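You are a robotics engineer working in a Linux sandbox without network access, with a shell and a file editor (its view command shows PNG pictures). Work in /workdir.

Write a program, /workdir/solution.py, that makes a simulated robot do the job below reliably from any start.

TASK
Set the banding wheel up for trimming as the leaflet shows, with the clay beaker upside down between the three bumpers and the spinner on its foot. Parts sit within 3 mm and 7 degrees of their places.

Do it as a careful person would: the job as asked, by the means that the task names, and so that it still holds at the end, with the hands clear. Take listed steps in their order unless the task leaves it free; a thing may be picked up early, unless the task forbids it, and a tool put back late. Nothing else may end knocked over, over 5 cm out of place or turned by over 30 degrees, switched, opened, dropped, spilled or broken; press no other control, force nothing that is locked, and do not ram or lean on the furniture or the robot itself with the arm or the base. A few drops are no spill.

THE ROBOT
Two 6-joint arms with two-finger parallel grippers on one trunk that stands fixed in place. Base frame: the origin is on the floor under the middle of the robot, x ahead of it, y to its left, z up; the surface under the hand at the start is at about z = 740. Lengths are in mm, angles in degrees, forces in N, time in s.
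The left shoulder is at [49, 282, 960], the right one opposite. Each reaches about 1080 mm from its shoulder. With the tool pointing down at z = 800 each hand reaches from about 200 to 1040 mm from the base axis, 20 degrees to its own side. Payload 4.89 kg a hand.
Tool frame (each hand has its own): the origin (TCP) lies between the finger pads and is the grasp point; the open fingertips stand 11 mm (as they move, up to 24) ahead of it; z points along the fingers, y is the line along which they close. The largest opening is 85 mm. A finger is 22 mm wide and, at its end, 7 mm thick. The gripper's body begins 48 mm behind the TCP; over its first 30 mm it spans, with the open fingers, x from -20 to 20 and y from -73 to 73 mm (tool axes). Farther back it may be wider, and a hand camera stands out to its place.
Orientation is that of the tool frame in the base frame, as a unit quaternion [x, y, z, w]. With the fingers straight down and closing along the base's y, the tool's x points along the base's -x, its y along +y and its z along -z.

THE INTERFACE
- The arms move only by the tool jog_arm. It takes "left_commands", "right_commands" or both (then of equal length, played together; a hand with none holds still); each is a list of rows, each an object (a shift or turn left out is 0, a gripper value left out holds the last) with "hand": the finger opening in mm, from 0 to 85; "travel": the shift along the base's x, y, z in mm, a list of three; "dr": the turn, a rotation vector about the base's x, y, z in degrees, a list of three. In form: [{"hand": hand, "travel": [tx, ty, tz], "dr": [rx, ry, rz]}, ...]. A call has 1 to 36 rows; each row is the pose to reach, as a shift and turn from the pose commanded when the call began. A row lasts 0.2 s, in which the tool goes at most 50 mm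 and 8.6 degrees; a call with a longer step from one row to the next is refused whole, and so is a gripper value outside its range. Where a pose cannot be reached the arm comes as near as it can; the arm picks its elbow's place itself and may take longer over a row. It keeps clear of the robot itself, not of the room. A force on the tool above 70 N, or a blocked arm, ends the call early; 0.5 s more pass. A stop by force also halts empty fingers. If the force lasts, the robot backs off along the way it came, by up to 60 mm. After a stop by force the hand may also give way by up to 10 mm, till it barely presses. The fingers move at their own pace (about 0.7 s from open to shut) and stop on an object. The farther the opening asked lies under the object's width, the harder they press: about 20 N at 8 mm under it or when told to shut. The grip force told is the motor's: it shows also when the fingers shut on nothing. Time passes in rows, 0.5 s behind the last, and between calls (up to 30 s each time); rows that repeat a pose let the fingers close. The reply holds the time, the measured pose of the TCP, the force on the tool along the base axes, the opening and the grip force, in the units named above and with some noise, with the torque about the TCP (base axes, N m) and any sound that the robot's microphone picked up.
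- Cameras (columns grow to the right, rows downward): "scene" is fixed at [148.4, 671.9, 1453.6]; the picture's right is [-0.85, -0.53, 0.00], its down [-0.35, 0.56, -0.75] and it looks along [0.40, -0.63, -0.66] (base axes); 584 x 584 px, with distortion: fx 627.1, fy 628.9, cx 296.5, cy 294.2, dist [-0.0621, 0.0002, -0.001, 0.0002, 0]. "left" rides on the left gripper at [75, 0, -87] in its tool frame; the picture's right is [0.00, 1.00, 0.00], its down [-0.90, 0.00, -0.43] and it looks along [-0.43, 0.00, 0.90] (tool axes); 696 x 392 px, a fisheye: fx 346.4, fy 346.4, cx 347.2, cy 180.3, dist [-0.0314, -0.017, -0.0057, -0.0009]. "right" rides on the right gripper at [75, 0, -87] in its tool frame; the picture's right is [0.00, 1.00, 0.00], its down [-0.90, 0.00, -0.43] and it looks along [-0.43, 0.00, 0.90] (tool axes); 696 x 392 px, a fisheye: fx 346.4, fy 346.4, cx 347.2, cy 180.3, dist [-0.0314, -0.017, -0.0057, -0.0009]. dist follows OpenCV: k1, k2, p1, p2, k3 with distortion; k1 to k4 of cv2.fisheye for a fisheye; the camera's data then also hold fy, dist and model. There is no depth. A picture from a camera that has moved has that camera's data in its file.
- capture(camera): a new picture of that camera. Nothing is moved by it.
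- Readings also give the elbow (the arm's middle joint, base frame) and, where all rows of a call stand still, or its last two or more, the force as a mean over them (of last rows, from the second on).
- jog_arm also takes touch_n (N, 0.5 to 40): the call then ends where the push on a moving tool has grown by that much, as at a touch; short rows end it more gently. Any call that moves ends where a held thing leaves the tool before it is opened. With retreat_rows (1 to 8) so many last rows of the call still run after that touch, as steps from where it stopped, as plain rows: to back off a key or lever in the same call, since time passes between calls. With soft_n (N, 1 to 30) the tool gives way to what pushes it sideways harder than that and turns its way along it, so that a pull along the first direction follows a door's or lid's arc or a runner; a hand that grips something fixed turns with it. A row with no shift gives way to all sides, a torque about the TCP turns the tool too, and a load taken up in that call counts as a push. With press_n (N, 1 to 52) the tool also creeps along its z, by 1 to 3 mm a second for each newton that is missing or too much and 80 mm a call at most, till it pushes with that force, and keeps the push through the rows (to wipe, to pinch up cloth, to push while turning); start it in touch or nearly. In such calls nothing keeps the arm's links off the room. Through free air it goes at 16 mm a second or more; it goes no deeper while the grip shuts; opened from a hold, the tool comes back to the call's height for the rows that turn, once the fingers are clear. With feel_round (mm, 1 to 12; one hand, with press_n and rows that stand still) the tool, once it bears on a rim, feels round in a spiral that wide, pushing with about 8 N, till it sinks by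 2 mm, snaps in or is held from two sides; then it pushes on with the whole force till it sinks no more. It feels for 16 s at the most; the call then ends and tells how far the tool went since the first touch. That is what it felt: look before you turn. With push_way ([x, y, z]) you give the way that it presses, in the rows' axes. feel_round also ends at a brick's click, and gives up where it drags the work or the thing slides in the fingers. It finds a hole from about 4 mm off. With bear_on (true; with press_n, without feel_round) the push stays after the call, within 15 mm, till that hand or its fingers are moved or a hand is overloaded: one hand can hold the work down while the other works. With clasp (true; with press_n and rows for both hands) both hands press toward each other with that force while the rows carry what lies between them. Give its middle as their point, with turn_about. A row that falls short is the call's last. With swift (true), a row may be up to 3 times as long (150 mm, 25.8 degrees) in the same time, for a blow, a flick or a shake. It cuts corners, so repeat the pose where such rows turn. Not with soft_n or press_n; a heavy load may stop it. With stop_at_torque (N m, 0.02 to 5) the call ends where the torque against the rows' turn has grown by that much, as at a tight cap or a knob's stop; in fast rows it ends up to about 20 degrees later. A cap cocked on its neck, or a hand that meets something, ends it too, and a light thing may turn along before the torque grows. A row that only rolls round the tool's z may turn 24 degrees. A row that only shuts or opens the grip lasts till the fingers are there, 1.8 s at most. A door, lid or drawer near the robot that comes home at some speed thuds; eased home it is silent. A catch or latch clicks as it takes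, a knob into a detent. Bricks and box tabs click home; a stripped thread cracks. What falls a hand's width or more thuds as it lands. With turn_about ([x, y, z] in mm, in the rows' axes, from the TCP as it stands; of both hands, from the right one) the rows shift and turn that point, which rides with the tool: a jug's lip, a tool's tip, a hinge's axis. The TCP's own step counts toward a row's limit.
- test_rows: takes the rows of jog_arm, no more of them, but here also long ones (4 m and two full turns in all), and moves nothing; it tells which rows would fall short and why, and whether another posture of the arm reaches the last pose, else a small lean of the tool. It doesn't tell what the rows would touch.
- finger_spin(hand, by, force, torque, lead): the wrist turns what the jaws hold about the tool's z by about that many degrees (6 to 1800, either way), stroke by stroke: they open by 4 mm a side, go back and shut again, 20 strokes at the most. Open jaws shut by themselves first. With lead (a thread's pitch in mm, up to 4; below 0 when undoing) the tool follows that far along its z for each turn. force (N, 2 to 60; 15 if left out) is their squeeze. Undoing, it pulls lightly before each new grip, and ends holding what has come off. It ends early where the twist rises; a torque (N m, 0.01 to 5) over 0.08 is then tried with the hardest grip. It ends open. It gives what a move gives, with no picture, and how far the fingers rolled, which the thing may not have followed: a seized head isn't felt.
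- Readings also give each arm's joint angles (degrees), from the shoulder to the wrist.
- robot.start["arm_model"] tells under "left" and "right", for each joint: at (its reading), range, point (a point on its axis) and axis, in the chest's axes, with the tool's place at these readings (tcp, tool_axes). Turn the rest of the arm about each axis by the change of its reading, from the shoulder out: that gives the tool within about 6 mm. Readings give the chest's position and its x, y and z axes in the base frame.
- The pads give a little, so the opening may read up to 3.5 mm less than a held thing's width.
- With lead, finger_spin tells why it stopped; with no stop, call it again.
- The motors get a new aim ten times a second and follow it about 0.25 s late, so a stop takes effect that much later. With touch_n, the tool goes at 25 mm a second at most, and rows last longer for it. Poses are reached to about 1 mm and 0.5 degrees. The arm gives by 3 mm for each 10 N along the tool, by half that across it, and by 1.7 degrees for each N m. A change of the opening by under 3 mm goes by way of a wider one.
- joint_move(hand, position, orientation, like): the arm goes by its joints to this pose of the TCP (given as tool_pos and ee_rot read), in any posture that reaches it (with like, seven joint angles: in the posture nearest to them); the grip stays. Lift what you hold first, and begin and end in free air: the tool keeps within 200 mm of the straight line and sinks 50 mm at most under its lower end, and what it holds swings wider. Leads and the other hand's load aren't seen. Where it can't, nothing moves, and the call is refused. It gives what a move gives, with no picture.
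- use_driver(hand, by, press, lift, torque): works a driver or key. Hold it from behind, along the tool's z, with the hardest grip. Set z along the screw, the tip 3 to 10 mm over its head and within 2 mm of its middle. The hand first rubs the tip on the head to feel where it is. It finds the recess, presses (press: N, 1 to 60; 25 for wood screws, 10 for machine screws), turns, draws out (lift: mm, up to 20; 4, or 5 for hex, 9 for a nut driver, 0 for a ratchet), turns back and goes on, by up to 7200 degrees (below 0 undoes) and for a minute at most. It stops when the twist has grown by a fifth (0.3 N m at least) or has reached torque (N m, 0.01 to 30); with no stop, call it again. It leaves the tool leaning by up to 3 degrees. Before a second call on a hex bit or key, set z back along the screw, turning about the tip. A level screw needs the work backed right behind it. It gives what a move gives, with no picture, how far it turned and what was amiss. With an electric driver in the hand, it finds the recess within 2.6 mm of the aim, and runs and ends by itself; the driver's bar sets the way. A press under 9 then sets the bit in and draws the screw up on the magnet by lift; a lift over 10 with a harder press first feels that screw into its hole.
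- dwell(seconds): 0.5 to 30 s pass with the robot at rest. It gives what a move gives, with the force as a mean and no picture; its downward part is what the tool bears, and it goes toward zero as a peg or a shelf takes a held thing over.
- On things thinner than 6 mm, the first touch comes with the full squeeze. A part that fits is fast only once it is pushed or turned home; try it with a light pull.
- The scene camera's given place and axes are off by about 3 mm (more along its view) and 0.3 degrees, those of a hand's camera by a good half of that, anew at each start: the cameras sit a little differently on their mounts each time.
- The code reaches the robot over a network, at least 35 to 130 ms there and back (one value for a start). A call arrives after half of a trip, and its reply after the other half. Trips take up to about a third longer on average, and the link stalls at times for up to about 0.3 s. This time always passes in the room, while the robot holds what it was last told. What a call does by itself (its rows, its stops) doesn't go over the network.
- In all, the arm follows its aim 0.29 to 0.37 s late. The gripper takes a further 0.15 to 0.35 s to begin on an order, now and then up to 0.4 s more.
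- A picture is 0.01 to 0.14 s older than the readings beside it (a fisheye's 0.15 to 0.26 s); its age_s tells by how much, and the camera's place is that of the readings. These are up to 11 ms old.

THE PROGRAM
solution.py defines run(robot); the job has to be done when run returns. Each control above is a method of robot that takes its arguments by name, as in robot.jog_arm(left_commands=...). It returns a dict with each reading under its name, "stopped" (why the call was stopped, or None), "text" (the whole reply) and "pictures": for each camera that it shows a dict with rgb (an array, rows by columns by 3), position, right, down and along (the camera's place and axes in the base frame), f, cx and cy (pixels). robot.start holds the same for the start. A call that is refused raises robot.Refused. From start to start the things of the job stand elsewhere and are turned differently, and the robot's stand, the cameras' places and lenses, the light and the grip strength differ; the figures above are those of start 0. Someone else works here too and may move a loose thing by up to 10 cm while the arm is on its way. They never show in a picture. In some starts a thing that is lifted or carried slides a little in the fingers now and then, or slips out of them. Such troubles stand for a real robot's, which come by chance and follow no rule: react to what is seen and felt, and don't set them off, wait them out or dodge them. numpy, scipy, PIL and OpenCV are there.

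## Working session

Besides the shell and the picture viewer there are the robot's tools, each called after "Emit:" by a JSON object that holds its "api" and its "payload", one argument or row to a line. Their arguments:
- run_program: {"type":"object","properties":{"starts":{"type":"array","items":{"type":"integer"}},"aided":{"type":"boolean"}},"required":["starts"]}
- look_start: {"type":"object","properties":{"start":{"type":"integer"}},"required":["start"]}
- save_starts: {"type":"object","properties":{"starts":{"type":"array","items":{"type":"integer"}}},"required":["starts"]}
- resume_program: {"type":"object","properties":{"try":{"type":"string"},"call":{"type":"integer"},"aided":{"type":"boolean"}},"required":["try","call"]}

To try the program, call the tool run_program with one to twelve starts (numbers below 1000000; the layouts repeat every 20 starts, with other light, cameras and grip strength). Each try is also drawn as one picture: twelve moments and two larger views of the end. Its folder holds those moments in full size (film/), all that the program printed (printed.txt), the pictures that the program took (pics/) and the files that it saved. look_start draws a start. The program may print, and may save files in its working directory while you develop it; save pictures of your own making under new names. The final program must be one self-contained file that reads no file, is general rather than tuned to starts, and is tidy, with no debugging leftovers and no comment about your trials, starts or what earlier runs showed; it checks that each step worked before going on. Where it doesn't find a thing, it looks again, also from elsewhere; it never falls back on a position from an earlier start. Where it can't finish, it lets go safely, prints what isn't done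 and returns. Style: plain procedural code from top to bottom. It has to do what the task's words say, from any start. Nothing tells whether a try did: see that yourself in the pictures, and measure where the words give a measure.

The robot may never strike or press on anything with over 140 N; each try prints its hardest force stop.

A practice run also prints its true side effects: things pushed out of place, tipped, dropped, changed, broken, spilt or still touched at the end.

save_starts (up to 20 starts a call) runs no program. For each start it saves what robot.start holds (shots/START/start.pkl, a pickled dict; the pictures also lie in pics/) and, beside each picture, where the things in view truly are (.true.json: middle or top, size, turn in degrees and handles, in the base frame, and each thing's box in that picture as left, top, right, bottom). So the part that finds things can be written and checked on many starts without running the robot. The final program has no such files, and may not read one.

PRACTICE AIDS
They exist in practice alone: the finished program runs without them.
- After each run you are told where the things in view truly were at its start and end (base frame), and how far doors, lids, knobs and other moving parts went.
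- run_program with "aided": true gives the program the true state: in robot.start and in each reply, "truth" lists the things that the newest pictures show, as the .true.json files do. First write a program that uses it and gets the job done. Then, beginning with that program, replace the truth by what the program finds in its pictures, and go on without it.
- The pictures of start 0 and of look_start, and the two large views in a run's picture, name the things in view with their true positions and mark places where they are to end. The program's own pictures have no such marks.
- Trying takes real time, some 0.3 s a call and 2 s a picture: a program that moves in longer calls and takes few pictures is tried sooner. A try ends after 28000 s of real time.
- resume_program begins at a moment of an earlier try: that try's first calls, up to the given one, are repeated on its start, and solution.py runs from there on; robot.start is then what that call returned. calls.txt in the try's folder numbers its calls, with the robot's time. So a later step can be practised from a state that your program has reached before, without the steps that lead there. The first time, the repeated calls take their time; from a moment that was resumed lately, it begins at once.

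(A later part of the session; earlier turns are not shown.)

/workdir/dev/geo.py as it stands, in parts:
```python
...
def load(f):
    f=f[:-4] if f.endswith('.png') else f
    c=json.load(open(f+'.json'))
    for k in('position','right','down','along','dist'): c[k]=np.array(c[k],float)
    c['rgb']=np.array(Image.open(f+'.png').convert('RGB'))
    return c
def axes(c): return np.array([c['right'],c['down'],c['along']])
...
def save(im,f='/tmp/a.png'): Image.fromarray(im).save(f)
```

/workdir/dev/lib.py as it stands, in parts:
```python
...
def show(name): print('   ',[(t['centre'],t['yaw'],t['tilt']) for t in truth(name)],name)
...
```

View /tmp/a.png

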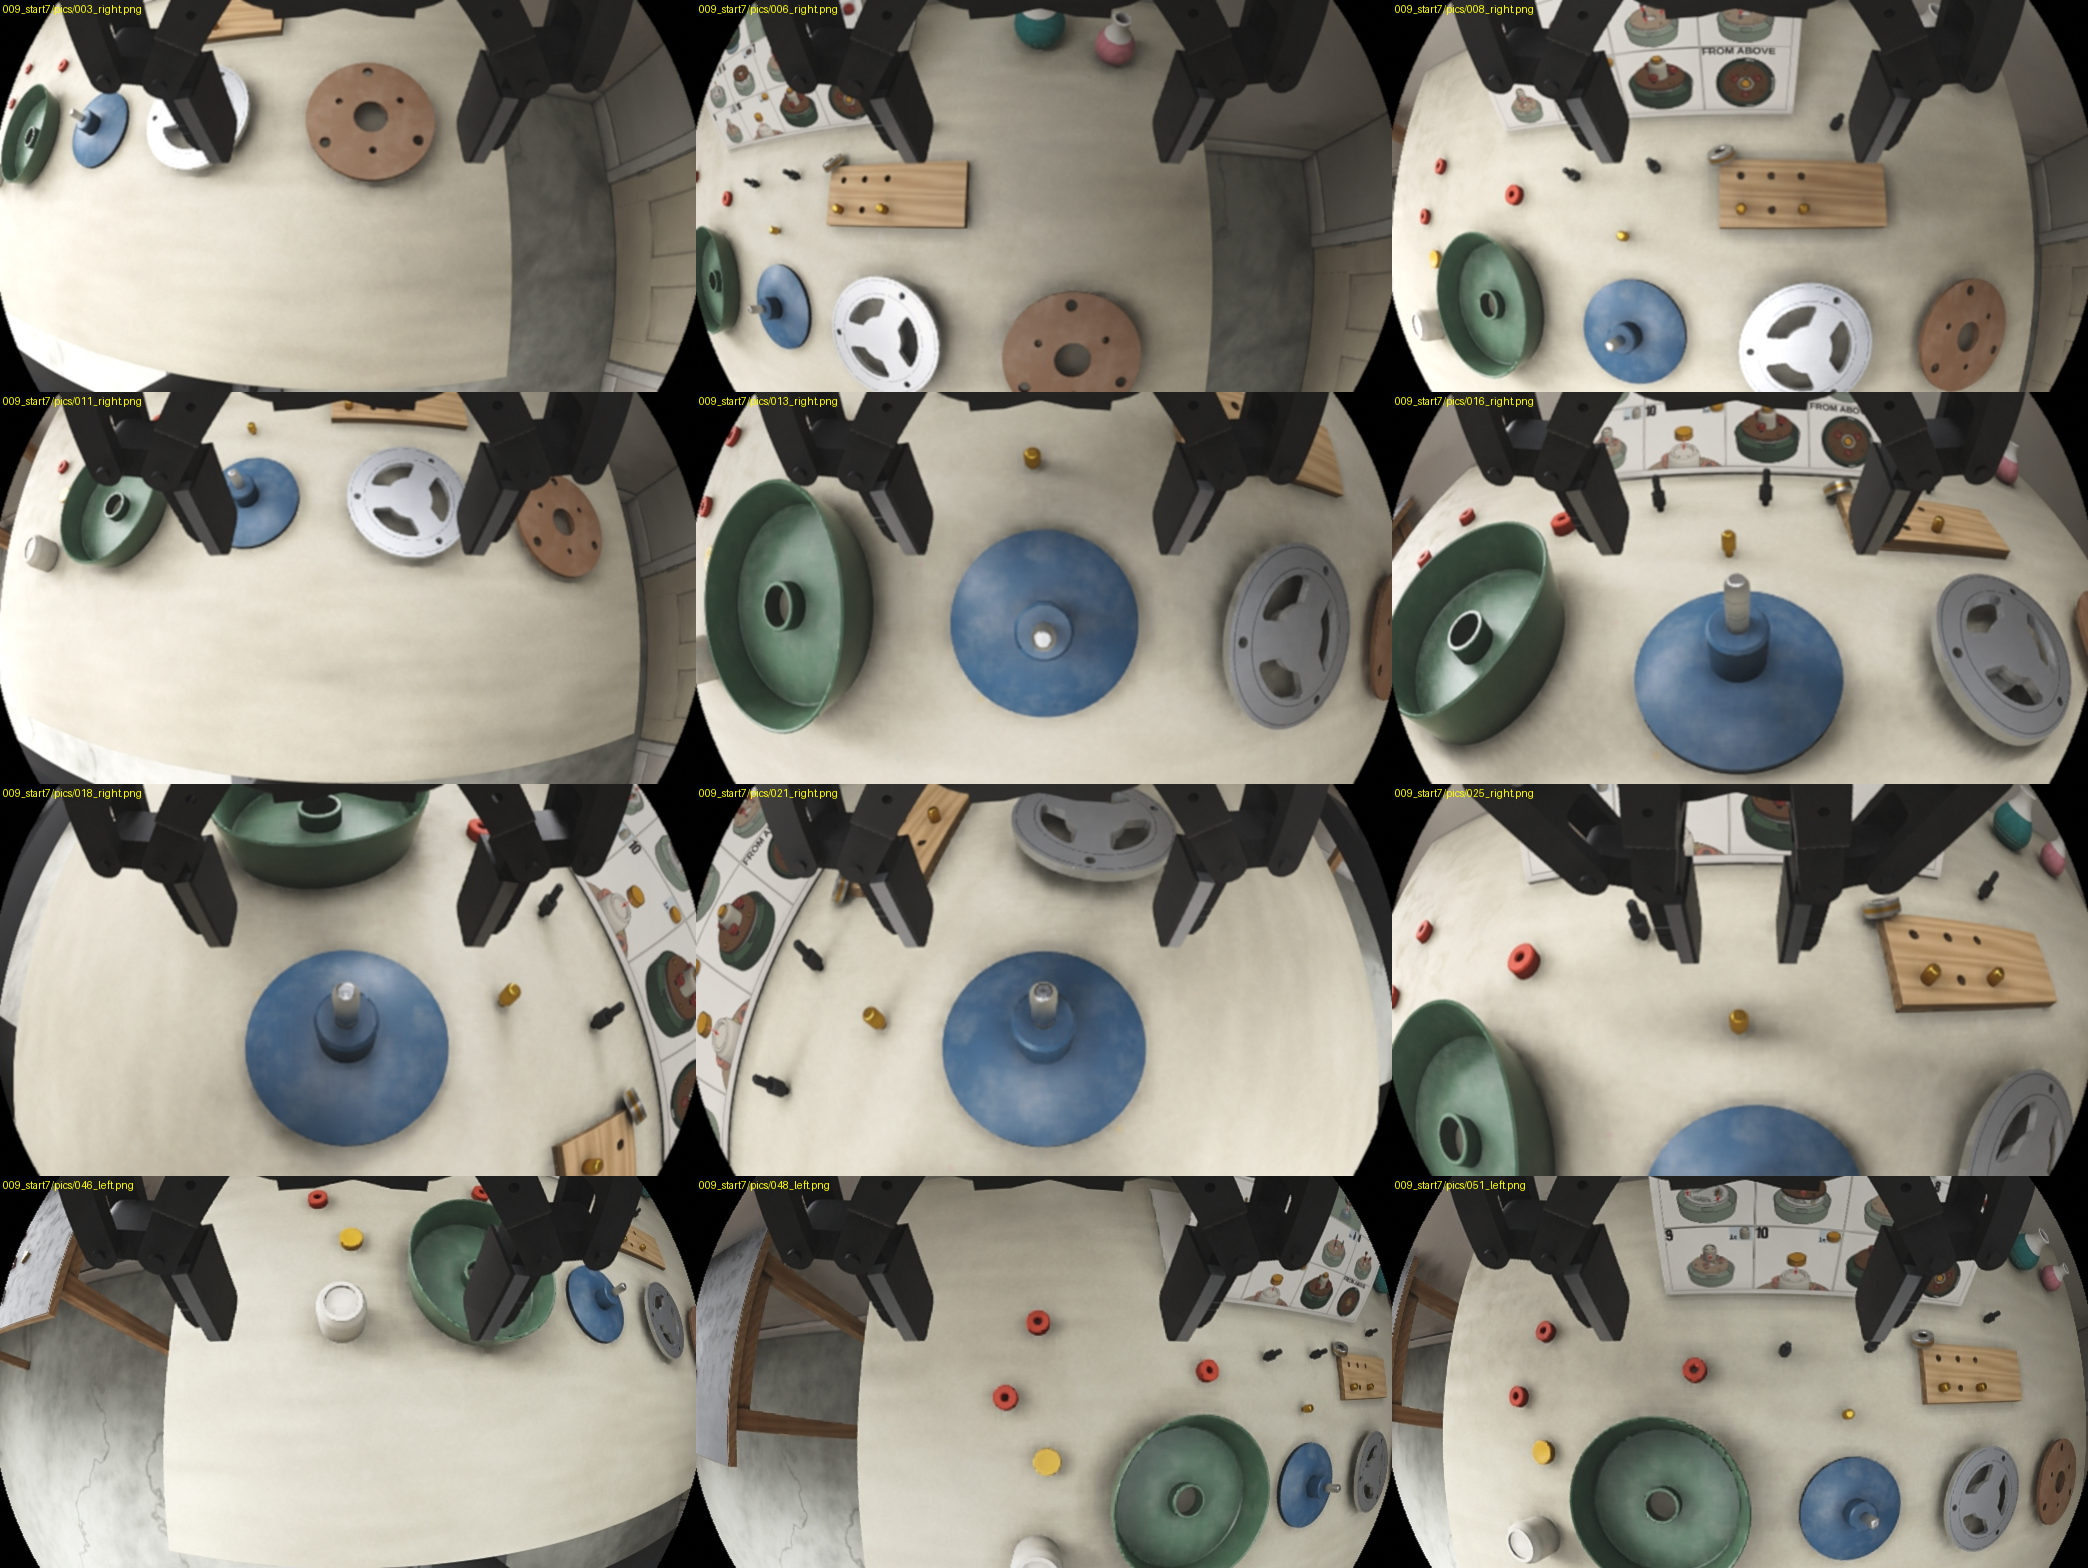

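```bash
cd /workdir
mkdir -p src; cat > src/a_models.py <<'E'
"""Set the banding wheel up for trimming, in the order of the leaflet.

Lengths are in mm and angles in degrees.  The pose of a part or of a tool is a
4 x 4 matrix; a part's origin is the middle of its foot and its z is its axis.
"""
import cv2
import numpy as np
from scipy import ndimage
from scipy.spatial.transform import Rotation

# ---------------------------------------------------------------- the parts

# Outlines (radius, height) of the turned parts, from the foot outward and up.
PROFILE = {
    "stand": [(0, 0), (65, 0), (65, 8), (63, 10), (24, 20), (16, 20), (16, 49), (15, 50),
              (6, 50), (6, 81), (4, 83), (0, 83)],
    "pan": [(18, 0), (88, 0), (92, 4), (100, 57), (97, 57), (89, 6), (86, 3), (21.5, 3), (21.5, 24), (18, 24), (18, 0)],
    "bearing": [(6.6, 0), (16, 0), (16, 12), (6.6, 12), (6.6, 0)],
    "head": [(0, 0), (20, 0), (20, 20), (75, 20), (75, 32), (0, 32)],
    "pin": [(0, 0), (3, 0), (4, 1), (4, 9), (6, 9), (6, 23), (4, 25), (0, 25)],
    "bat": [(20.5, 0), (78, 0), (78, 10), (20.5, 10), (20.5, 0)],
    "post": [(0, 0), (3, 0), (4, 1), (4, 9), (7, 9), (7, 23), (4, 23), (4, 41.5), (2.5, 43), (0, 43)],
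    "bumper": [(4.5, 0), (13, 0), (14, 1), (14, 15), (13, 16), (6, 16), (4.5, 14.5), (4.5, 0)],
    "beaker": [(0, 0), (28, 0), (28, 54), (26, 60), (23, 66), (18, 66), (18, 62), (0, 62)],
    "spinner": [(0, 0), (15.5, 0), (15.5, 13), (14.5, 14), (0, 14)],
}
# Corners of the outline that show as a sharp line also where they are no silhouette.
CREASES = {"stand": [], "pan": [], "bearing": [2, 3], "head": [4], "pin": [], "bat": [2, 3], "post": [],
           "bumper": [], "beaker": [5], "spinner": []}
PIN_CIRCLE = 62.5
POST_CIRCLE = 43.0
# Holes in the top face: (circle they lie on, angle of the first of three, radius).
HOLES = {"head": [(PIN_CIRCLE, 0, 4.3)], "bat": [(PIN_CIRCLE, 0, 6.8), (POST_CIRCLE, 60, 4.4)]}
# Arcs of the head's three windows: (radius, half of the angle that they span).
WINDOW_ARCS = [(27.5, 27), (50, 36)]

HEIGHT = {name: max(z for _, z in outline) for name, outline in PROFILE.items()}
RADIUS = {name: max(r for r, _ in outline) for name, outline in PROFILE.items()}

UP = np.array([0.0, 0.0, 1.0])
CELL = 0.25
SECTION = {}


# ---------------------------------------------------------------- geometry

def heading(angle):
    return np.array([np.cos(np.radians(angle)), np.sin(np.radians(angle)), 0.0])


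def pose_at(position, turn=(0, 0, 0)):
    """Pose from a position and a rotation vector."""
    pose = np.eye(4)
    pose[:3, :3] = Rotation.from_rotvec(np.array(turn, float), degrees=True).as_matrix()
    pose[:3, 3] = position
    return pose


def upright(xy, z, yaw=0.0):
    return pose_at((xy[0], xy[1], z), (0, 0, yaw))


def shifted(pose, shift):
    return pose_at(shift) @ pose


def apply(pose, points):
    return np.asarray(points, float) @ pose[:3, :3].T + pose[:3, 3]


def inverse(pose):
    return np.linalg.inv(pose)


def yaw_of(pose):
    return np.degrees(np.arctan2(pose[1, 0], pose[0, 0]))


def tilt_of(pose):
    return np.degrees(np.arccos(np.clip(pose[2, 2], -1, 1)))


def wrap(angle, period=360):
    return (angle + period / 2) % period - period / 2


def flat_distance(a, b):
    return float(np.hypot(a[0] - b[0], a[1] - b[1]))


def middle(name, pose):
    return apply(pose, (0, 0, HEIGHT[name] / 2))


def depth_in(name, points):
    """How deep points (in the part's frame) lie in the part; below 0 outside."""
    margin = 20
    if name not in SECTION:
        shape = (int((HEIGHT[name] + 2 * margin) / CELL), int((RADIUS[name] + margin) / CELL))
        solid = np.zeros(shape, np.uint8)
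        cv2.fillPoly(solid, [np.round((np.array(PROFILE[name]) + (0, margin)) / CELL).astype(np.int32)], 1)
        SECTION[name] = CELL * (ndimage.distance_transform_edt(solid) - ndimage.distance_transform_edt(1 - solid))
    table = SECTION[name]
    row = np.clip(np.round((points[..., 2] + margin) / CELL), 0, table.shape[0] - 1).astype(int)
    col = np.clip(np.round(np.hypot(points[..., 0], points[..., 1]) / CELL), 0, table.shape[1] - 1).astype(int)
    return table[row, col]


def fingertip(gap):
    """How far the fingertips stand ahead of the TCP at this opening."""
    return np.sqrt(57.5 ** 2 - (gap / 2 - 5.5) ** 2) - 33


def gripper_blocks(gap):
    """Convex blocks in the tool frame, each as two end faces (z, half width in x, y from, y to)."""
    tip, y = fingertip(gap), gap / 2
    blocks = []
    for faces in ([(tip, 11, y, y + 7.5), (tip - 38, 11, y, y + 14)],
                  [(tip - 35, 14, y + 3, y + 29), (tip - 56, 20, y, y + 31)],
                  [(tip - 46, 20, y + 3, y + 31), (-78, 20, 6, 64)]):
        blocks.append(faces)
        blocks.append([(z, x, -b, -a) for z, x, a, b in faces])
    blocks.append([(-48, 20, -14, 14), (-78, 30, -38, 38)])
    return blocks
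E
cat > src/b_vision.py <<'E'
# ---------------------------------------------------------------- pictures

def camera_pose(picture):
    pose = np.eye(4)
    pose[:3, :3] = np.array([picture["right"], picture["down"], picture["along"]]).T
    pose[:3, 3] = picture["position"]
    return pose


def pixels(view, points):
    """Where points given in the camera's frame show in the fisheye picture."""
    off_axis = np.hypot(points[..., 0], points[..., 1]) + 1e-9
    angle = np.arctan2(off_axis, points[..., 2])
    radius = angle * np.polyval(view["lens"], np.minimum(angle, 1.3) ** 2)
    return view["centre"] + view["focal"] * points[..., :2] * (radius / off_axis)[..., None]


def project(view, points):
    return pixels(view, apply(inverse(view["camera"]), points))


def on_plane(view, uv, z):
    """The points at height z that these pixels show."""
    xy = (np.asarray(uv, float) - view["centre"]) / view["focal"]
    radius = np.hypot(xy[..., 0], xy[..., 1])[..., None] + 1e-9
    angle = radius
    for _ in range(12):
        angle = radius / np.polyval(view["lens"], np.minimum(angle, 1.3) ** 2)
    ray = np.concatenate([np.sin(angle) * xy / radius, np.cos(angle)], -1) @ view["camera"][:3, :3].T
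    eye = view["camera"][:3, 3]
    return eye + ray * ((z - eye[2]) / np.minimum(ray[..., 2:], -1e-3))


def sample(image, uv):
    """Values of an image at pixel positions of any shape."""
    flat = uv.reshape(-1, 2).astype(np.float32)
    count = len(flat)
    flat = np.pad(flat, ((0, -count % 256 + 256), (0, 0))).reshape(-1, 256, 2)
    values = cv2.remap(image, flat, None, cv2.INTER_LINEAR)
    return values.reshape((-1,) + image.shape[2:])[:count].reshape(uv.shape[:-1] + image.shape[2:])


def make_view(picture, tool, gap, mount):
    """A picture with its corrected camera and a mask of what the gripper leaves clear."""
    rgb = picture["rgb"].astype(np.float32)
    view = {"camera": camera_pose(picture) @ mount, "tool": tool, "gap": gap,
            "centre": np.array([picture["cx"], picture["cy"]]),
            "focal": np.array([picture["f"], picture["fy"]]),
            "lens": list(picture["dist"])[::-1] + [1.0]}
    rows, cols = np.indices(rgb.shape[:2])
    clear = (np.hypot(cols - picture["cx"], rows - picture["cy"]) < 0.985 * picture["f"]).astype(np.uint8)
    clear[:3], clear[-3:] = 0, 0
    for faces in gripper_blocks(gap):
        corners = [(sx * x, y, z) for z, x, a, b in faces for sx in (-1, 1) for y in (a, b)]
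        uv = project(view, apply(tool, corners))
        cv2.fillConvexPoly(clear, cv2.convexHull(np.round(uv).astype(np.int32)), 0)
    view["clear"] = cv2.erode(clear, np.ones((5, 5), np.uint8)).astype(np.float32)
    level = np.percentile(rgb[view["clear"] > 0].max(1), 75)
    view["rgb"] = rgb
    view["smooth"] = cv2.GaussianBlur(rgb, (0, 0), 0.7) / max(level, 30)
    return view


# ---------------------------------------------------------------- edges of a part

def arc(radius, z, angles, centre=(0, 0)):
    """Points of a level circle with their tangents."""
    cos, sin = np.cos(angles), np.sin(angles)
    return np.stack([centre[0] + radius * cos, centre[1] + radius * sin, np.full_like(cos, z),
                     -sin, cos, np.zeros_like(cos)], -1)


def edge_lines(name, eye, spacing):
    """Points and tangents of the edges that face an eye, all in the part's frame."""
    outline = np.array(PROFILE[name], float)
    steps = np.diff(outline, axis=0)
    normals = steps[:, ::-1] * (1, -1)
    eye_radius, eye_angle = np.hypot(eye[0], eye[1]) + 1e-9, np.arctan2(eye[1], eye[0])
    lines = []
    for i, (r, z) in enumerate(outline[:-1]):
        before, after = normals[i - 1], normals[i]
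        if r > 0 and before[0] * after[1] - before[1] * after[0] > 0:
            angles = eye_angle + np.linspace(0, 2 * np.pi, int(np.clip(6.3 * r / spacing, 16, 120)), endpoint=False)
            sight = np.stack([eye_radius * np.cos(angles - eye_angle) - r, np.full_like(angles, eye[2] - z)], -1)
            facing = (sight @ before > 0).astype(int) + (sight @ after > 0)
            lines.append(arc(r, z, angles[(facing == 1) | ((facing == 2) & (i in CREASES[name]))]))
        if after[0] > 0:
            cosine = (r - after[1] * (eye[2] - z) / after[0]) / eye_radius
            if abs(cosine) < 1:
                count = max(1, int(np.hypot(*steps[i]) * np.sqrt(1 - cosine ** 2) * eye_radius / np.linalg.norm(eye) / spacing))
                along = outline[i] + steps[i] * ((np.arange(count) + 0.5) / count)[:, None]
                for side in (-1, 1):
                    out = heading(np.degrees(eye_angle + side * np.arccos(cosine)))
                    points = along[:, :1] * out + along[:, 1:] * UP
                    lines.append(np.hstack([points, np.tile(steps[i, 0] * out + steps[i, 1] * UP, (count, 1))]))
    for third in (0, 120, 240):
        for circle, angle, radius in HOLES.get(name, []):
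            lines.append(arc(radius, HEIGHT[name], np.linspace(0, 2 * np.pi, 20, endpoint=False),
                             circle * heading(angle + third)))
        if name == "head":
            for radius, half in WINDOW_ARCS:
                lines.append(arc(radius, HEIGHT[name], np.radians(third + 60 + np.linspace(-half, half, 14))))
    return np.vstack(lines)


def visible_edges(view, name, pose, others=()):
    """The part's edge points that nothing hides: (points in its frame, pixels, normals in the picture)."""
    eye = apply(inverse(pose), view["camera"][:3, 3])
    lines = edge_lines(name, eye, 2 * np.linalg.norm(eye) / view["focal"][0])
    points, tangents = lines[:, :3], lines[:, 3:] / np.linalg.norm(lines[:, 3:], axis=1, keepdims=True)
    sight = (eye - points) / np.linalg.norm(eye - points, axis=1, keepdims=True)
    rays = points[:, None] + sight[:, None] * np.arange(1.0, 130.0, 1.5)[:, None]
    keep = depth_in(name, rays).max(1) < 0.4
    for other, other_pose in others:
        keep &= depth_in(other, apply(inverse(other_pose) @ pose, rays[:, 1:])).max(1) < -0.6
    uv = project(view, apply(pose, points))
    along = project(view, apply(pose, points + 0.1 * tangents)) - uv
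    normals = along[:, ::-1] * (1, -1) / (np.linalg.norm(along, axis=1, keepdims=True) + 1e-9)
    return points[keep], uv[keep], normals[keep]


def contrast(view, uv, normals):
    """Strength (0 to 1) of an edge that crosses these pixels with these normals."""
    a, b = sample(view["smooth"], uv + 0.8 * normals), sample(view["smooth"], uv - 0.8 * normals)
    step = np.linalg.norm(a - b, axis=-1) / np.sqrt(np.maximum(a + b, 0).mean(-1) / 2 + 0.1)
    return step, step / (step + 0.1)


def nearest_edges(view, uv, normals, reach):
    """Offsets along the normals to the best edge within reach pixels, and how far to trust each."""
    offsets = np.arange(-reach - 1, reach + 1.01, 0.5)
    line = uv[:, None] + normals[:, None] * offsets[:, None]
    step, _ = contrast(view, line, normals[:, None])
    peak = (step[:, 1:-1] >= step[:, :-2]) & (step[:, 1:-1] > step[:, 2:])
    merit = peak * step[:, 1:-1] / (step[:, 1:-1] + 0.15) * np.exp(-0.5 * (offsets[1:-1] / reach) ** 2)
    rows, best = np.arange(len(uv)), merit.argmax(1) + 1
    low, top, high = step[rows, best - 1], step[rows, best], step[rows, best + 1]
    offset = offsets[best] + 0.25 * np.clip((high - low) / (2 * top - low - high + 1e-9), -1, 1)
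    trust = np.clip((top - 0.025) / 0.08, 0, 1) * peak.any(1) * (sample(view["clear"], line[rows, best]) > 0.99)
    return offset, trust


def fit_edges(views, name, poses, spread, others=(), reaches=(4, 3, 2, 1.5, 1.5)):
    """Find the numbers x for which the part's edges lie on those of the pictures.

    poses(x, view) gives the poses of the part and of the camera; spread is how far each
    number may be expected to lie from 0.  Returns x and the share of edges that are met.
    """
    spread = np.array(spread, float)
    x = np.zeros(len(spread))
    for reach in reaches:
        slopes, misses, trusts, seen = [], [], [], 0
        for view in views:
            pose, camera = poses(x, view)
            points, uv, normals = visible_edges(dict(view, camera=camera), name, pose, others)
            keep = sample(view["clear"], uv) > 0.99
            if keep.sum() < 6:
                continue
            points, uv, normals = points[keep], uv[keep], normals[keep]
            offset, trust = nearest_edges(view, uv, normals, reach)
            columns = []
            for nudge in 0.01 * np.eye(len(x)):
                pose, camera = poses(x + nudge, view)
                columns.append(((pixels(view, apply(inverse(camera) @ pose, points)) - uv) * normals).sum(1) / 0.01)
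            slopes.append(np.stack(columns, 1))
            misses.append(offset)
            trusts.append(trust)
            seen += len(uv)
        if not seen:
            return x, 0.0
        slope, miss, trust = np.vstack(slopes), np.concatenate(misses), np.concatenate(trusts)
        change = np.zeros(len(x))
        for scale in (reach / 2, reach / 3, reach / 3):
            weight = trust / (1 + ((miss - slope @ change) / scale) ** 2)
            change = np.linalg.solve(slope.T @ (slope * weight[:, None]) + np.diag(spread ** -2),
                                     slope.T @ (weight * miss) - x / spread ** 2)
        x = x + change
    return x, float((trust * (np.abs(miss - slope @ change) < 0.8)).sum() / seen)


def moved(pose, pivot, axes, x):
    """The pose shifted by x[:3] and turned by x[3:] about a pivot, both along the given axes."""
    return pose_at(pivot + axes @ x[:3], axes @ x[3:]) @ shifted(pose, -pivot)


def fit_pose(views, name, pose, spread, others=(), axes=np.eye(3), reaches=(4, 3, 2, 1.5, 1.5)):
    """Refine a pose; spread tells how free it is to shift along and turn about each axis."""
    free = np.array(spread) > 0
    pivot = middle(name, pose)

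    def poses(x, view):
        twist = np.zeros(6)
        twist[free] = x
        return moved(pose, pivot, axes, twist), view["camera"]

    x, share = fit_edges(views, name, poses, np.array(spread)[free], others, reaches)
    return poses(x, views[0])[0], share


def best_shift(views, name, pose, reach, step, others=()):
    """The pose slid over the table to where its edges stand out most, and how much they do."""
    grid = np.arange(-reach, reach + 0.01, step)
    shifts = np.stack(np.meshgrid(grid, grid, [0.0]), -1).reshape(-1, 3)
    total, count = np.zeros(len(shifts)), np.full(len(shifts), 10.0)
    for view in views:
        points, _, normals = visible_edges(view, name, pose, others)
        every = 1 + len(points) // 120
        uv = project(view, apply(pose, points[::every])[None] + shifts[:, None])
        clear = sample(view["clear"], uv)
        total += (contrast(view, uv, normals[::every])[1] * clear).sum(1)
        count += clear.sum(1)
    best = (total / count).argmax()
    return shifted(pose, shifts[best]), float(total[best] / count[best])
E
cat > dev/data.py <<'E'
import sys, json, glob, os, numpy as np, cv2
from PIL import Image
from scipy.spatial.transform import Rotation
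class M: pass
def module(files=None):
    g={}
    for f in sorted(glob.glob('/workdir/src/*.py')): exec(compile(open(f).read(),f,'exec'),g)
    return g
G=module()
globals().update({k:v for k,v in G.items() if not k.startswith('__')})
NAMES={'wheel stand':'stand','splash pan':'pan','thrust bearing':'bearing','banding wheel head':'head','wheel bat':'bat','bat pin':'pin','centring post':'post','rubber bumper':'bumper','clay beaker':'beaker','trimming spinner':'spinner'}
def loadpic(f):
    c=json.load(open(f[:-4]+'.json')); c['rgb']=np.array(Image.open(f).convert('RGB')); return c
def toolpose(p,q):
    T=np.eye(4); T[:3,:3]=Rotation.from_quat(q).as_matrix(); T[:3,3]=p; return T
def entries(run):
    log=json.load(open(run+'/log.json'))
    fs=[f for f in sorted(glob.glob(run+'/pics/*.png'),key=lambda f:int(os.path.basename(f).split('_')[0])) if not os.path.basename(f).startswith('000') and 'scene' not in f]
    for e,f in zip(log,fs): e['file']=f
    return log
def view_of(e,mount=None):
    v=make_view(loadpic(e['file']),toolpose(e['pos'],e['quat']),e['gap'],np.eye(4) if mount is None else mount); v['e']=e
    return v
def tpose(t):
    n=NAMES[t['name']]; c=np.array(t['centre'],float)
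    if t['tilt']<10: return upright(c,round(c[2]-HEIGHT[n]/2+0.01) if abs(c[2]-HEIGHT[n]/2-740)>1 else 740,t['yaw']+90)
    return None
def draw(view,things,s=1,others=(),img=None,col=(255,0,255)):
    im=cv2.resize(view['rgb'].astype(np.uint8),None,fx=s,fy=s,interpolation=cv2.INTER_CUBIC) if img is None else img
    for n,p in things:
        _,uv,_=visible_edges(view,n,p,others)
        for u in uv[sample(view['clear'],uv)>0.99]:
            x,y=np.round((u+0.5)*s-0.5).astype(int)
            if 0<=y<im.shape[0]-1 and 0<=x<im.shape[1]-1: im[y:y+1+(s>2),x:x+1+(s>2)]=col
    return im
def crop(view,im,P,half,s):
    u=(project(view,np.array(P))+0.5)*s; h=int(half*s)
    im=np.pad(im,((h,h),(h,h),(0,0))); x,y=np.clip(u.astype(int),0,[im.shape[1]-2*h,im.shape[0]-2*h])
    return im[y:y+2*h,x:x+2*h][::-1,::-1]
def tile(ims,cols,f='/tmp/a.png'):
    h=max(i.shape[0] for i in ims)+2; w=max(i.shape[1] for i in ims)+2
    W=np.zeros((h*((len(ims)+cols-1)//cols),w*cols,3),np.uint8)
    for k,i in enumerate(ims): W[k//cols*h:k//cols*h+i.shape[0],k%cols*w:k%cols*w+i.shape[1]]=i
    Image.fromarray(W).save(f)
RUNS=sorted(glob.glob('/workdir/runs/009_*')+glob.glob('/workdir/runs/010_*'))
E
cd dev; python3 - <<'E'
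from data import *
L=entries('/workdir/runs/009_start7')
ims=[]
for e in [L[5],L[8],[e for e in L if 'pan' in e['tag']][0],[e for e in L if 'beaker' in e['tag']][0]]:
    v=view_of(e)
    im=draw(v,[(NAMES[t['name']],tpose(t)) for t in e['truth'] if t['name'] in NAMES and tpose(t) is not None])
    cs,_=cv2.findContours((v['clear']>0).astype(np.uint8),cv2.RETR_LIST,cv2.CHAIN_APPROX_NONE); cv2.drawContours(im,cs,-1,(0,255,255),1)
    ims.append(im[::-1,::-1])
tile(ims,2)
E
```

```text
(no output)
```

View /tmp/a.png

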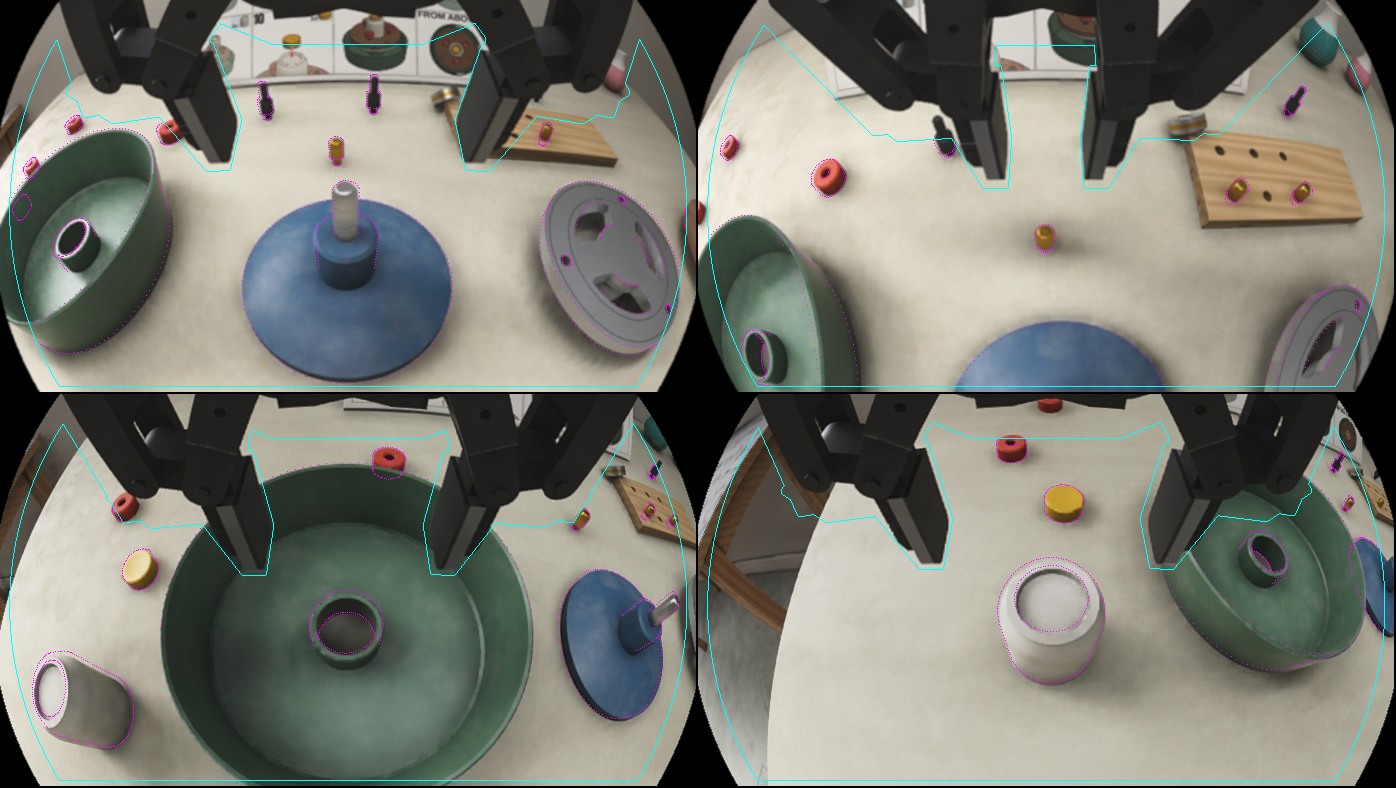

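```bash
cd /workdir/dev; cat > cal.py <<'E'
from data import *
import pickle
def calibrate(views,pose,zs=0.02):
    pose,_=best_shift(views,'stand',pose,6,1)
    def poses(x,view):
        return shifted(pose,x[:3]), view['camera']@pose_at(x[3:6],x[6:9])
    x,share=fit_edges(views,'stand',poses,[10,10,zs,2,2,2,.25,.25,.25],reaches=(8,5,3,2,1.5,1.5))
    return shifted(pose,x[:3]),x[3:],share
def cal_all(zs=0.02,verbose=True):
    out={}
    for r in RUNS:
        L=entries(r); s=''
        for h in('right','left'):
            es=[e for e in L if e['tag']=='calib' and e['hand']==h]
            t=[[t for t in e['truth'] if 'stand' in t['name']][0] for e in es]
            es=[e for e,tt in zip(es,t) if tt['centre']==t[-1]['centre']]
            p,x,sh=calibrate([view_of(e) for e in es],tpose(t[-1]),zs)
            out[r,h]=(pose_at(x[:3],x[3:]),p)
            s+=f"{np.round(p[:3,3]-tpose(t[-1])[:3,3],2)} {np.round(x,2)} {sh:.2f} | "
        if verbose: print(r[-7:],s)
    return out
if __name__=='__main__':
    np.set_printoptions(suppress=True,linewidth=200)
    pickle.dump(cal_all(float(sys.argv[1])),open('cal.pkl','wb'))
E
time python3 cal.py 0.02
```

```text
_start2 [ 0.23 -0.06  0.  ] [-0.06  2.41 -0.86  0.13  0.31  0.01] 0.69 | [ 0.83 -0.81  0.  ] [-0.02  1.27  2.57  0.42  0.23 -0.07] 0.64 | 
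_start5 [-0.04 -0.27  0.  ] [0.55 3.37 1.62 0.27 0.06 0.18] 0.71 | [0.62 0.28 0.  ] [-0.88  1.33  2.61  0.33  0.13  0.03] 0.64 | 
_start7 [0.12 0.36 0.  ] [-0.89 -0.04 -1.19  0.    0.19 -0.01] 0.72 | [-0.46  0.73  0.01] [ 1.3   0.77  2.9   0.01 -0.12 -0.02] 0.68 | 
_start8 [ 0.01 -0.42  0.01] [ 1.16  2.34  3.65  0.31  0.17 -0.  ] 0.70 | [0.34 0.39 0.  ] [ 0.87 -0.77  2.51  0.47 -0.09 -0.05] 0.66 | 
_start0 [ 0.35 -0.28  0.  ] [ 0.08 -0.66 -1.07  0.38  0.23  0.02] 0.72 | [-0.34 -0.36  0.  ] [ 0.49  1.04  1.39  0.15 -0.04 -0.21] 0.69 | 
start14 [-0.4   0.02  0.  ] [-1.17  1.14 -1.63  0.33  0.03  0.08] 0.74 | [-1.03 -0.08  0.  ] [1.9  0.4  4.67 0.32 0.24 0.1 ] 0.67 | 
start15 [-0.35 -0.25  0.  ] [-1.1   0.74  2.23  0.36 -0.14 -0.03] 0.69 | [-0.39  0.44  0.  ] [-1.57  0.81 -2.13  0.23  0.18 -0.1 ] 0.67 | 
start16 [ 0.28 -0.41  0.  ] [-0.34 -0.27  1.81  0.09  0.04 -0.01] 0.65 | [-0.47  0.08  0.  ] [-0.36  1.25 -0.65  0.36  0.12 -0.04] 0.68 | 
start17 [0.15 0.42 0.  ] [ 0.62 -0.72  2.66  0.11  0.08  0.12] 0.69 | [ 0.14 -0.22  0.  ] [1.15 1.08 2.03 0.26 0.13 0.15] 0.72 | 
start18 [ 0.59 -0.05  0.  ] [ 1.62  1.82 -0.22  0.21  0.07  0.14] 0.71 | [ 0.02 -0.08  0.01] [2.17 0.82 4.67 0.48 0.22 0.04] 0.71 | 
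start19 [-0.19 -0.49  0.  ] [ 0.61  0.47  3.27  0.29 -0.   -0.01] 0.70 | [-0.43 -0.21  0.  ] [-0.21  1.22 -0.51  0.17  0.    0.02] 0.70 | 
_start3 [ 0.75 -0.57  0.  ] [ 0.49  0.64  1.03  0.31  0.18 -0.12] 0.72 | [ 0.05 -0.52  0.  ] [ 0.03  0.91  0.44  0.01  0.18 -0.06] 0.67 | 
_start6 [ 1.24 -0.13  0.  ] [ 0.22  1.97  0.24  0.16  0.24 -0.07] 0.68 | [ 0.62 -0.38  0.  ] [-1.49  1.12  4.37  0.19 -0.04  0.03] 0.65 | 
_start9 [-0.03  0.16  0.  ] [-0.03  0.34  5.34  0.21  0.06  0.06] 0.67 | [-0.75  0.42  0.  ] [-0.6   0.18  5.04  0.25  0.14 -0.04] 0.69 | 
real	0m4.488s
user	0m4.498s
sys	0m0.112s
```

```bash
cd /workdir/dev; cat > bundle.py <<'E'
from data import *
import pickle, scipy.sparse as sp, scipy.sparse.linalg as spl
np.set_printoptions(suppress=True,linewidth=200,precision=2)
cal=pickle.load(open('cal.pkl','rb'))
G['CREASES'].update(eval(sys.argv[1]) if len(sys.argv)>1 else {})
views=[];objs={};mount={}
for r in RUNS:
    for e in entries(r):
        if e['tag']=='survey': continue
        v=view_of(e); v['cam0']=v['camera']; v['key']=(r,e['hand']); mount[v['key']]=np.zeros(6); v['objs']=[]; v['c0']=v['centre'].copy(); del v['rgb']
        for t in e['truth']:
            if t['name'] in NAMES and tpose(t) is not None:
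                k=(r,NAMES[t['name']],tuple(t['centre']))
                objs.setdefault(k,tpose(t)); v['objs'].append(k)
        v['smooth']=v['smooth'].astype(np.float16); v['clear']=v['clear'].astype(np.uint8)
        views.append(v)
idx={}
def ix(k,n):
    if k not in idx: idx[k]=(ix.n,n); ix.n+=n
    return idx[k][0]
ix.n=0
pp=np.zeros(2); P0={n:np.array(p,float) for n,p in PROFILE.items()}; O0={k:v.copy() for k,v in objs.items()}
for n in PROFILE: PROFILE[n]=np.array(PROFILE[n],float)
for it,reach in enumerate([7,5,3,2,2,1.5,1.5]):
    I=[];J=[];V=[];B=[];row=0;st={}
    for v0 in views:
        v=dict(v0,smooth=v0['smooth'].astype(np.float32),clear=v0['clear'].astype(np.float32))
        m=mount[v['key']]; v['camera']=v['cam0']@pose_at(m[:3],m[3:]); v['centre']=v['c0']+pp
        for k in v['objs']:
            n=k[1]; T=objs[k]; c=apply(inverse(v['camera']),middle(n,T))
            if np.linalg.norm(c)>(330 if RADIUS[n]>50 else 260) or c[2]<0.65*np.linalg.norm(c): continue
            if it<2 and RADIUS[n]<12: continue
            oth=[(q[1],objs[q]) for q in v['objs'] if q!=k and np.linalg.norm(objs[q][:2,3]-T[:2,3])<RADIUS[n]+RADIUS[q[1]]+50]
            pts,uv,nr=visible_edges(v,n,T,oth)
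            keep=sample(v['clear'],uv)>0.99
            if n=='pin' and T[2,3]>743: keep&=pts[:,2]>9.5
            if keep.sum()<10: continue
            pts,uv,nr=pts[keep],uv[keep],nr[keep]
            off,tr=nearest_edges(v,uv,nr,reach)
            w=np.sqrt(tr/(1+(off/(reach/2.5))**2))
            def d(T2,cam,p): return ((pixels(v,apply(inverse(cam)@T2,p))-uv)*nr).sum(1)/0.01
            rows=row+np.arange(len(uv))
            def add(col,val): I.append(rows);J.append(np.broadcast_to(col,rows.shape));V.append(val*w)
            for j in range(6):
                e=np.zeros(6);e[j]=.01; add(ix(v['key'],6)+j,d(T,v['camera']@pose_at(e[:3],e[3:]),pts))
            for j in range(2): add(ix('pp',2)+j,nr[:,j])
            for j in range(2): add(ix(k,3)+j,d(shifted(T,np.eye(3)[j]*.01),v['camera'],pts))
            add(ix(k,3)+2,d(T@pose_at((0,0,0),(0,0,.01)),v['camera'],pts))
            rz=np.stack([np.hypot(pts[:,0],pts[:,1]),pts[:,2]],1); O=PROFILE[n]
            a=O[:-1];s=np.diff(O,axis=0); t=np.clip(((rz[:,None]-a)*s).sum(2)/(s*s).sum(1),0,1); dist=np.linalg.norm(a+s*t[...,None]-rz[:,None],axis=2)
            seg=dist.argmin(1); t=t[np.arange(len(seg)),seg]; on=dist.min(1)<1e-4
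            on&=~((np.abs(s[seg,1])<0.2*np.abs(s[seg,0]))&(t>1e-4)&(t<1-1e-4))
            if n in HOLES: on&=(t<1e-4)|(t>1-1e-4)|(np.abs(s[seg,1])>2)
            rad=np.c_[pts[:,:2]/rz[:,:1],np.zeros(len(pts))]
            dr=d(T,v['camera'],pts+.01*rad); dz=d(T,v['camera'],pts+.01*UP); b=ix(n,2*len(O))
            nx=(seg+1)%(len(O)-1) if O[0,0]>0 else seg+1
            add(b+2*seg,dr*(1-t)*on); add(b+2*seg+1,dz*(1-t)*on); add(b+2*nx,dr*t*on); add(b+2*nx+1,dz*t*on)
            if n in HOLES:
                top=[i for i in range(len(O)) if O[i,0]>70][-1]; add(b+2*top+1,dz*~on)
                for q,(cir,ang,r) in enumerate(HOLES[n]):
                    C=np.array([cir*heading(ang+x) for x in(0,120,240)]); dd=pts[:,None,:2]-C[:,:2]; jj=np.linalg.norm(dd,axis=2).argmin(1); dd=dd[np.arange(len(jj)),jj]
                    isH=np.abs(np.linalg.norm(dd,axis=1)-r)<1e-4
                    add(ix((n,'h',q),2),d(T,v['camera'],pts+.01*C[jj]/cir)*isH); add(ix((n,'h',q),2)+1,d(T,v['camera'],pts+.01*np.c_[dd/r,0*jj])*isH)
                if n=='head':
                    for q,(r,_) in enumerate(WINDOW_ARCS): add(ix(('w',q),1),dr*(np.abs(rz[:,0]-r)<1e-4))
            B.append(off*w); row+=len(uv); st.setdefault(n,[]).append(np.c_[off,tr])
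    A=sp.csr_matrix((np.concatenate(V),(np.concatenate(I),np.concatenate(J))),shape=(row,ix.n)); b=np.concatenate(B)
    lam=np.zeros(ix.n); cur=np.zeros(ix.n)
    for k,(o,n) in idx.items():
        if k in mount: lam[o:o+n]=1/np.array([1.5]*3+[.15]*3)**2; cur[o:o+n]=mount[k]
        elif k in objs: lam[o:o+n]=1/.4**2; cur[o:o+2]=(objs[k]-O0[k])[:2,3]
        elif k in PROFILE: lam[o:o+n]=3 if it>1 else 1e5; cur[o:o+n]=(PROFILE[k]-P0[k]).ravel()
        else: lam[o:o+n]=1 if it>1 or k=='pp' else 1e5
    x=np.linalg.solve((A.T@A).toarray()+np.diag(lam),A.T@b-lam*cur)
    for k,(o,n) in idx.items():
        dx=x[o:o+n]
        if k in mount: mount[k]+=dx
        elif k in objs: objs[k]=shifted(objs[k],[dx[0],dx[1],0])@pose_at((0,0,0),(0,0,dx[2]))
        elif k in PROFILE:
            PROFILE[k]+=dx.reshape(-1,2)
            if P0[k][0,0]>0: PROFILE[k][-1]=PROFILE[k][0]
            else: PROFILE[k][[0,-1],0]=0; PROFILE[k][-1,1]=PROFILE[k][-2,1]; PROFILE[k][0,1]=PROFILE[k][1,1]
            if k in HOLES: HEIGHT[k]=PROFILE[k][[i for i in range(len(P0[k])) if P0[k][i,0]>70][-1],1]
        elif k=='pp': pp+=dx
        elif k[0]=='w': WINDOW_ARCS[k[1]]=(WINDOW_ARCS[k[1]][0]+dx[0],WINDOW_ARCS[k[1]][1])
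        else: c,a,r=HOLES[k[0]][k[2]]; HOLES[k[0]][k[2]]=(c+dx[0],a,r+dx[1])
    SECTION.clear()
print('pp',pp,'mount mean',np.mean(list(mount.values()),0),'sd',np.std(list(mount.values()),0))
for n in PROFILE:
    s=np.vstack(st[n]); D=np.array([(objs[k]-O0[k])[:2,3] for k in objs if k[1]==n and k in idx])
    print(n,'mad %.2f trust %.2f'%(np.median(np.abs(s[s[:,1]>.5,0])),s[:,1].mean()),'dxy',D.mean(0),D.std(0),[tuple(np.round(p,1).tolist()) for p in PROFILE[n]])
print(np.array(HOLES['head']),np.array(HOLES['bat']),np.array(WINDOW_ARCS))
pickle.dump((mount,objs,pp),open('bundle.pkl','wb'))
E
time python3 bundle.py
```

```text
pp [ 0.13 -0.2 ] mount mean [ 0.39  0.05  0.29 -0.05  0.06 -0.03] sd [0.99 1.04 2.17 0.08 0.14 0.13]
stand mad 0.32 trust 0.94 dxy [ 0.07 -0.08] [0.4  0.28] [(0.0, 1.6), (65.5, 1.6), (64.9, 9.7), (63.7, 10.9), (24.0, 20.0), (17.4, 20.1), (15.2, 50.1), (15.0, 50.0), (6.0, 50.0), (6.0, 80.0), (3.7, 83.1), (0.0, 83.1)]
pan mad 0.38 trust 0.91 dxy [-0.12 -0.1 ] [0.34 0.41] [(17.7, 1.6), (88.0, -0.0), (92.9, 2.2), (99.8, 55.8), (96.9, 56.1), (89.0, 6.0), (86.0, 3.0), (21.3, 3.0), (21.1, 21.5), (17.6, 24.4), (17.7, 1.6)]
bearing mad 0.36 trust 0.92 dxy [0.01 0.01] [0.27 0.25] [(7.1, -0.7), (16.0, 1.0), (15.5, 11.7), (6.8, 11.6), (7.1, -0.7)]
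head mad 0.23 trust 0.89 dxy [-0.06 -0.13] [0.4  0.32] [(0.0, 0.0), (20.0, 0.0), (20.0, 20.0), (74.7, 21.4), (75.0, 32.0), (0.0, 32.0)]
pin mad 0.26 trust 0.96 dxy [0.01 0.  ] [0.32 0.24] [(0.0, 0.2), (2.7, 0.2), (3.5, 1.5), (4.6, 8.9), (5.8, 9.2), (5.8, 22.2), (4.1, 24.8), (0.0, 24.8)]
bat mad 0.18 trust 0.91 dxy [0.06 0.02] [0.33 0.32] [(20.7, 0.1), (77.9, 0.6), (77.8, 9.6), (20.4, 9.6), (20.7, 0.1)]
post mad 0.24 trust 0.97 dxy [-0.03 -0.15] [0.35 0.27] [(0.0, 0.5), (2.5, 0.5), (4.4, 3.6), (4.1, 9.0), (6.5, 8.4), (6.7, 22.8), (3.8, 23.0), (3.7, 40.9), (2.5, 42.8), (0.0, 42.8)]
bumper mad 0.17 trust 0.98 dxy [-0.12 -0.07] [0.28 0.22] [(5.3, -0.8), (12.7, 0.2), (13.9, 2.1), (13.9, 14.4), (12.8, 15.8), (6.0, 16.0), (4.5, 15.1), (5.3, -0.8)]
beaker mad 0.21 trust 0.83 dxy [-0.11  0.  ] [0.31 0.45] [(0.0, 1.6), (28.0, 1.6), (27.8, 51.9), (26.3, 58.8), (22.7, 66.0), (17.9, 65.9), (18.0, 62.0), (0.0, 62.0)]
spinner mad 0.26 trust 0.98 dxy [ 0.09 -0.14] [0.34 0.31] [(0.0, 0.8), (15.3, 0.8), (15.2, 13.1), (14.5, 14.0), (0.0, 14.0)]
[[63.01  0.    3.8 ]] [[63.01  0.    6.5 ]
 [43.02 60.    4.12]] [[27.28 27.  ]
 [49.63 36.  ]]
real	0m28.767s
user	0m26.977s
sys	0m1.605s
```

```bash
cd /workdir/dev; cat > zoom.py <<'E'
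from data import *
import pickle
mount,objs,pp=pickle.load(open('bundle.pkl','rb'))
def z(run,sel,name,half,s,k=0,dots=True):
    r=[x for x in RUNS if x.endswith('start%d'%run)][0]
    e=[e for e in entries(r) if sel in e['tag']][k]; m=mount[r,e['hand']]; v=view_of(e,pose_at(m[:3],m[3:]))
    ks=[(r,name,tuple(t['centre'])) for t in e['truth'] if NAMES.get(t['name'])==name]
    T=min([objs[k] for k in ks if k in objs],key=lambda T:flat_distance(T[:3,3],e['pos']))
    return crop(v,draw(v,[(name,T)] if dots else [],s),middle(name,T),half,s)
E
python3 - <<'E'
from zoom import *
a=[z(6,'calib','stand',130,3,1),z(6,'hover splash','pan',195,2)]
tile(a,2,'/tmp/a1.png')
b=[z(6,'hover bat pin','pin',24,8),z(6,'hover centring','post',32,6),z(6,'hover thrust','bearing',39,5),z(6,'hover splash','pan',48,4)]
tile(b,4,'/tmp/a2.png')
tile([np.array(Image.open('/tmp/a1.png')),np.array(Image.open('/tmp/a2.png'))],1)
im=Image.open('/tmp/a.png'); im.crop((0,0,im.width,784+394)).save('/tmp/a.png')
E
```

```text
(no output)
```

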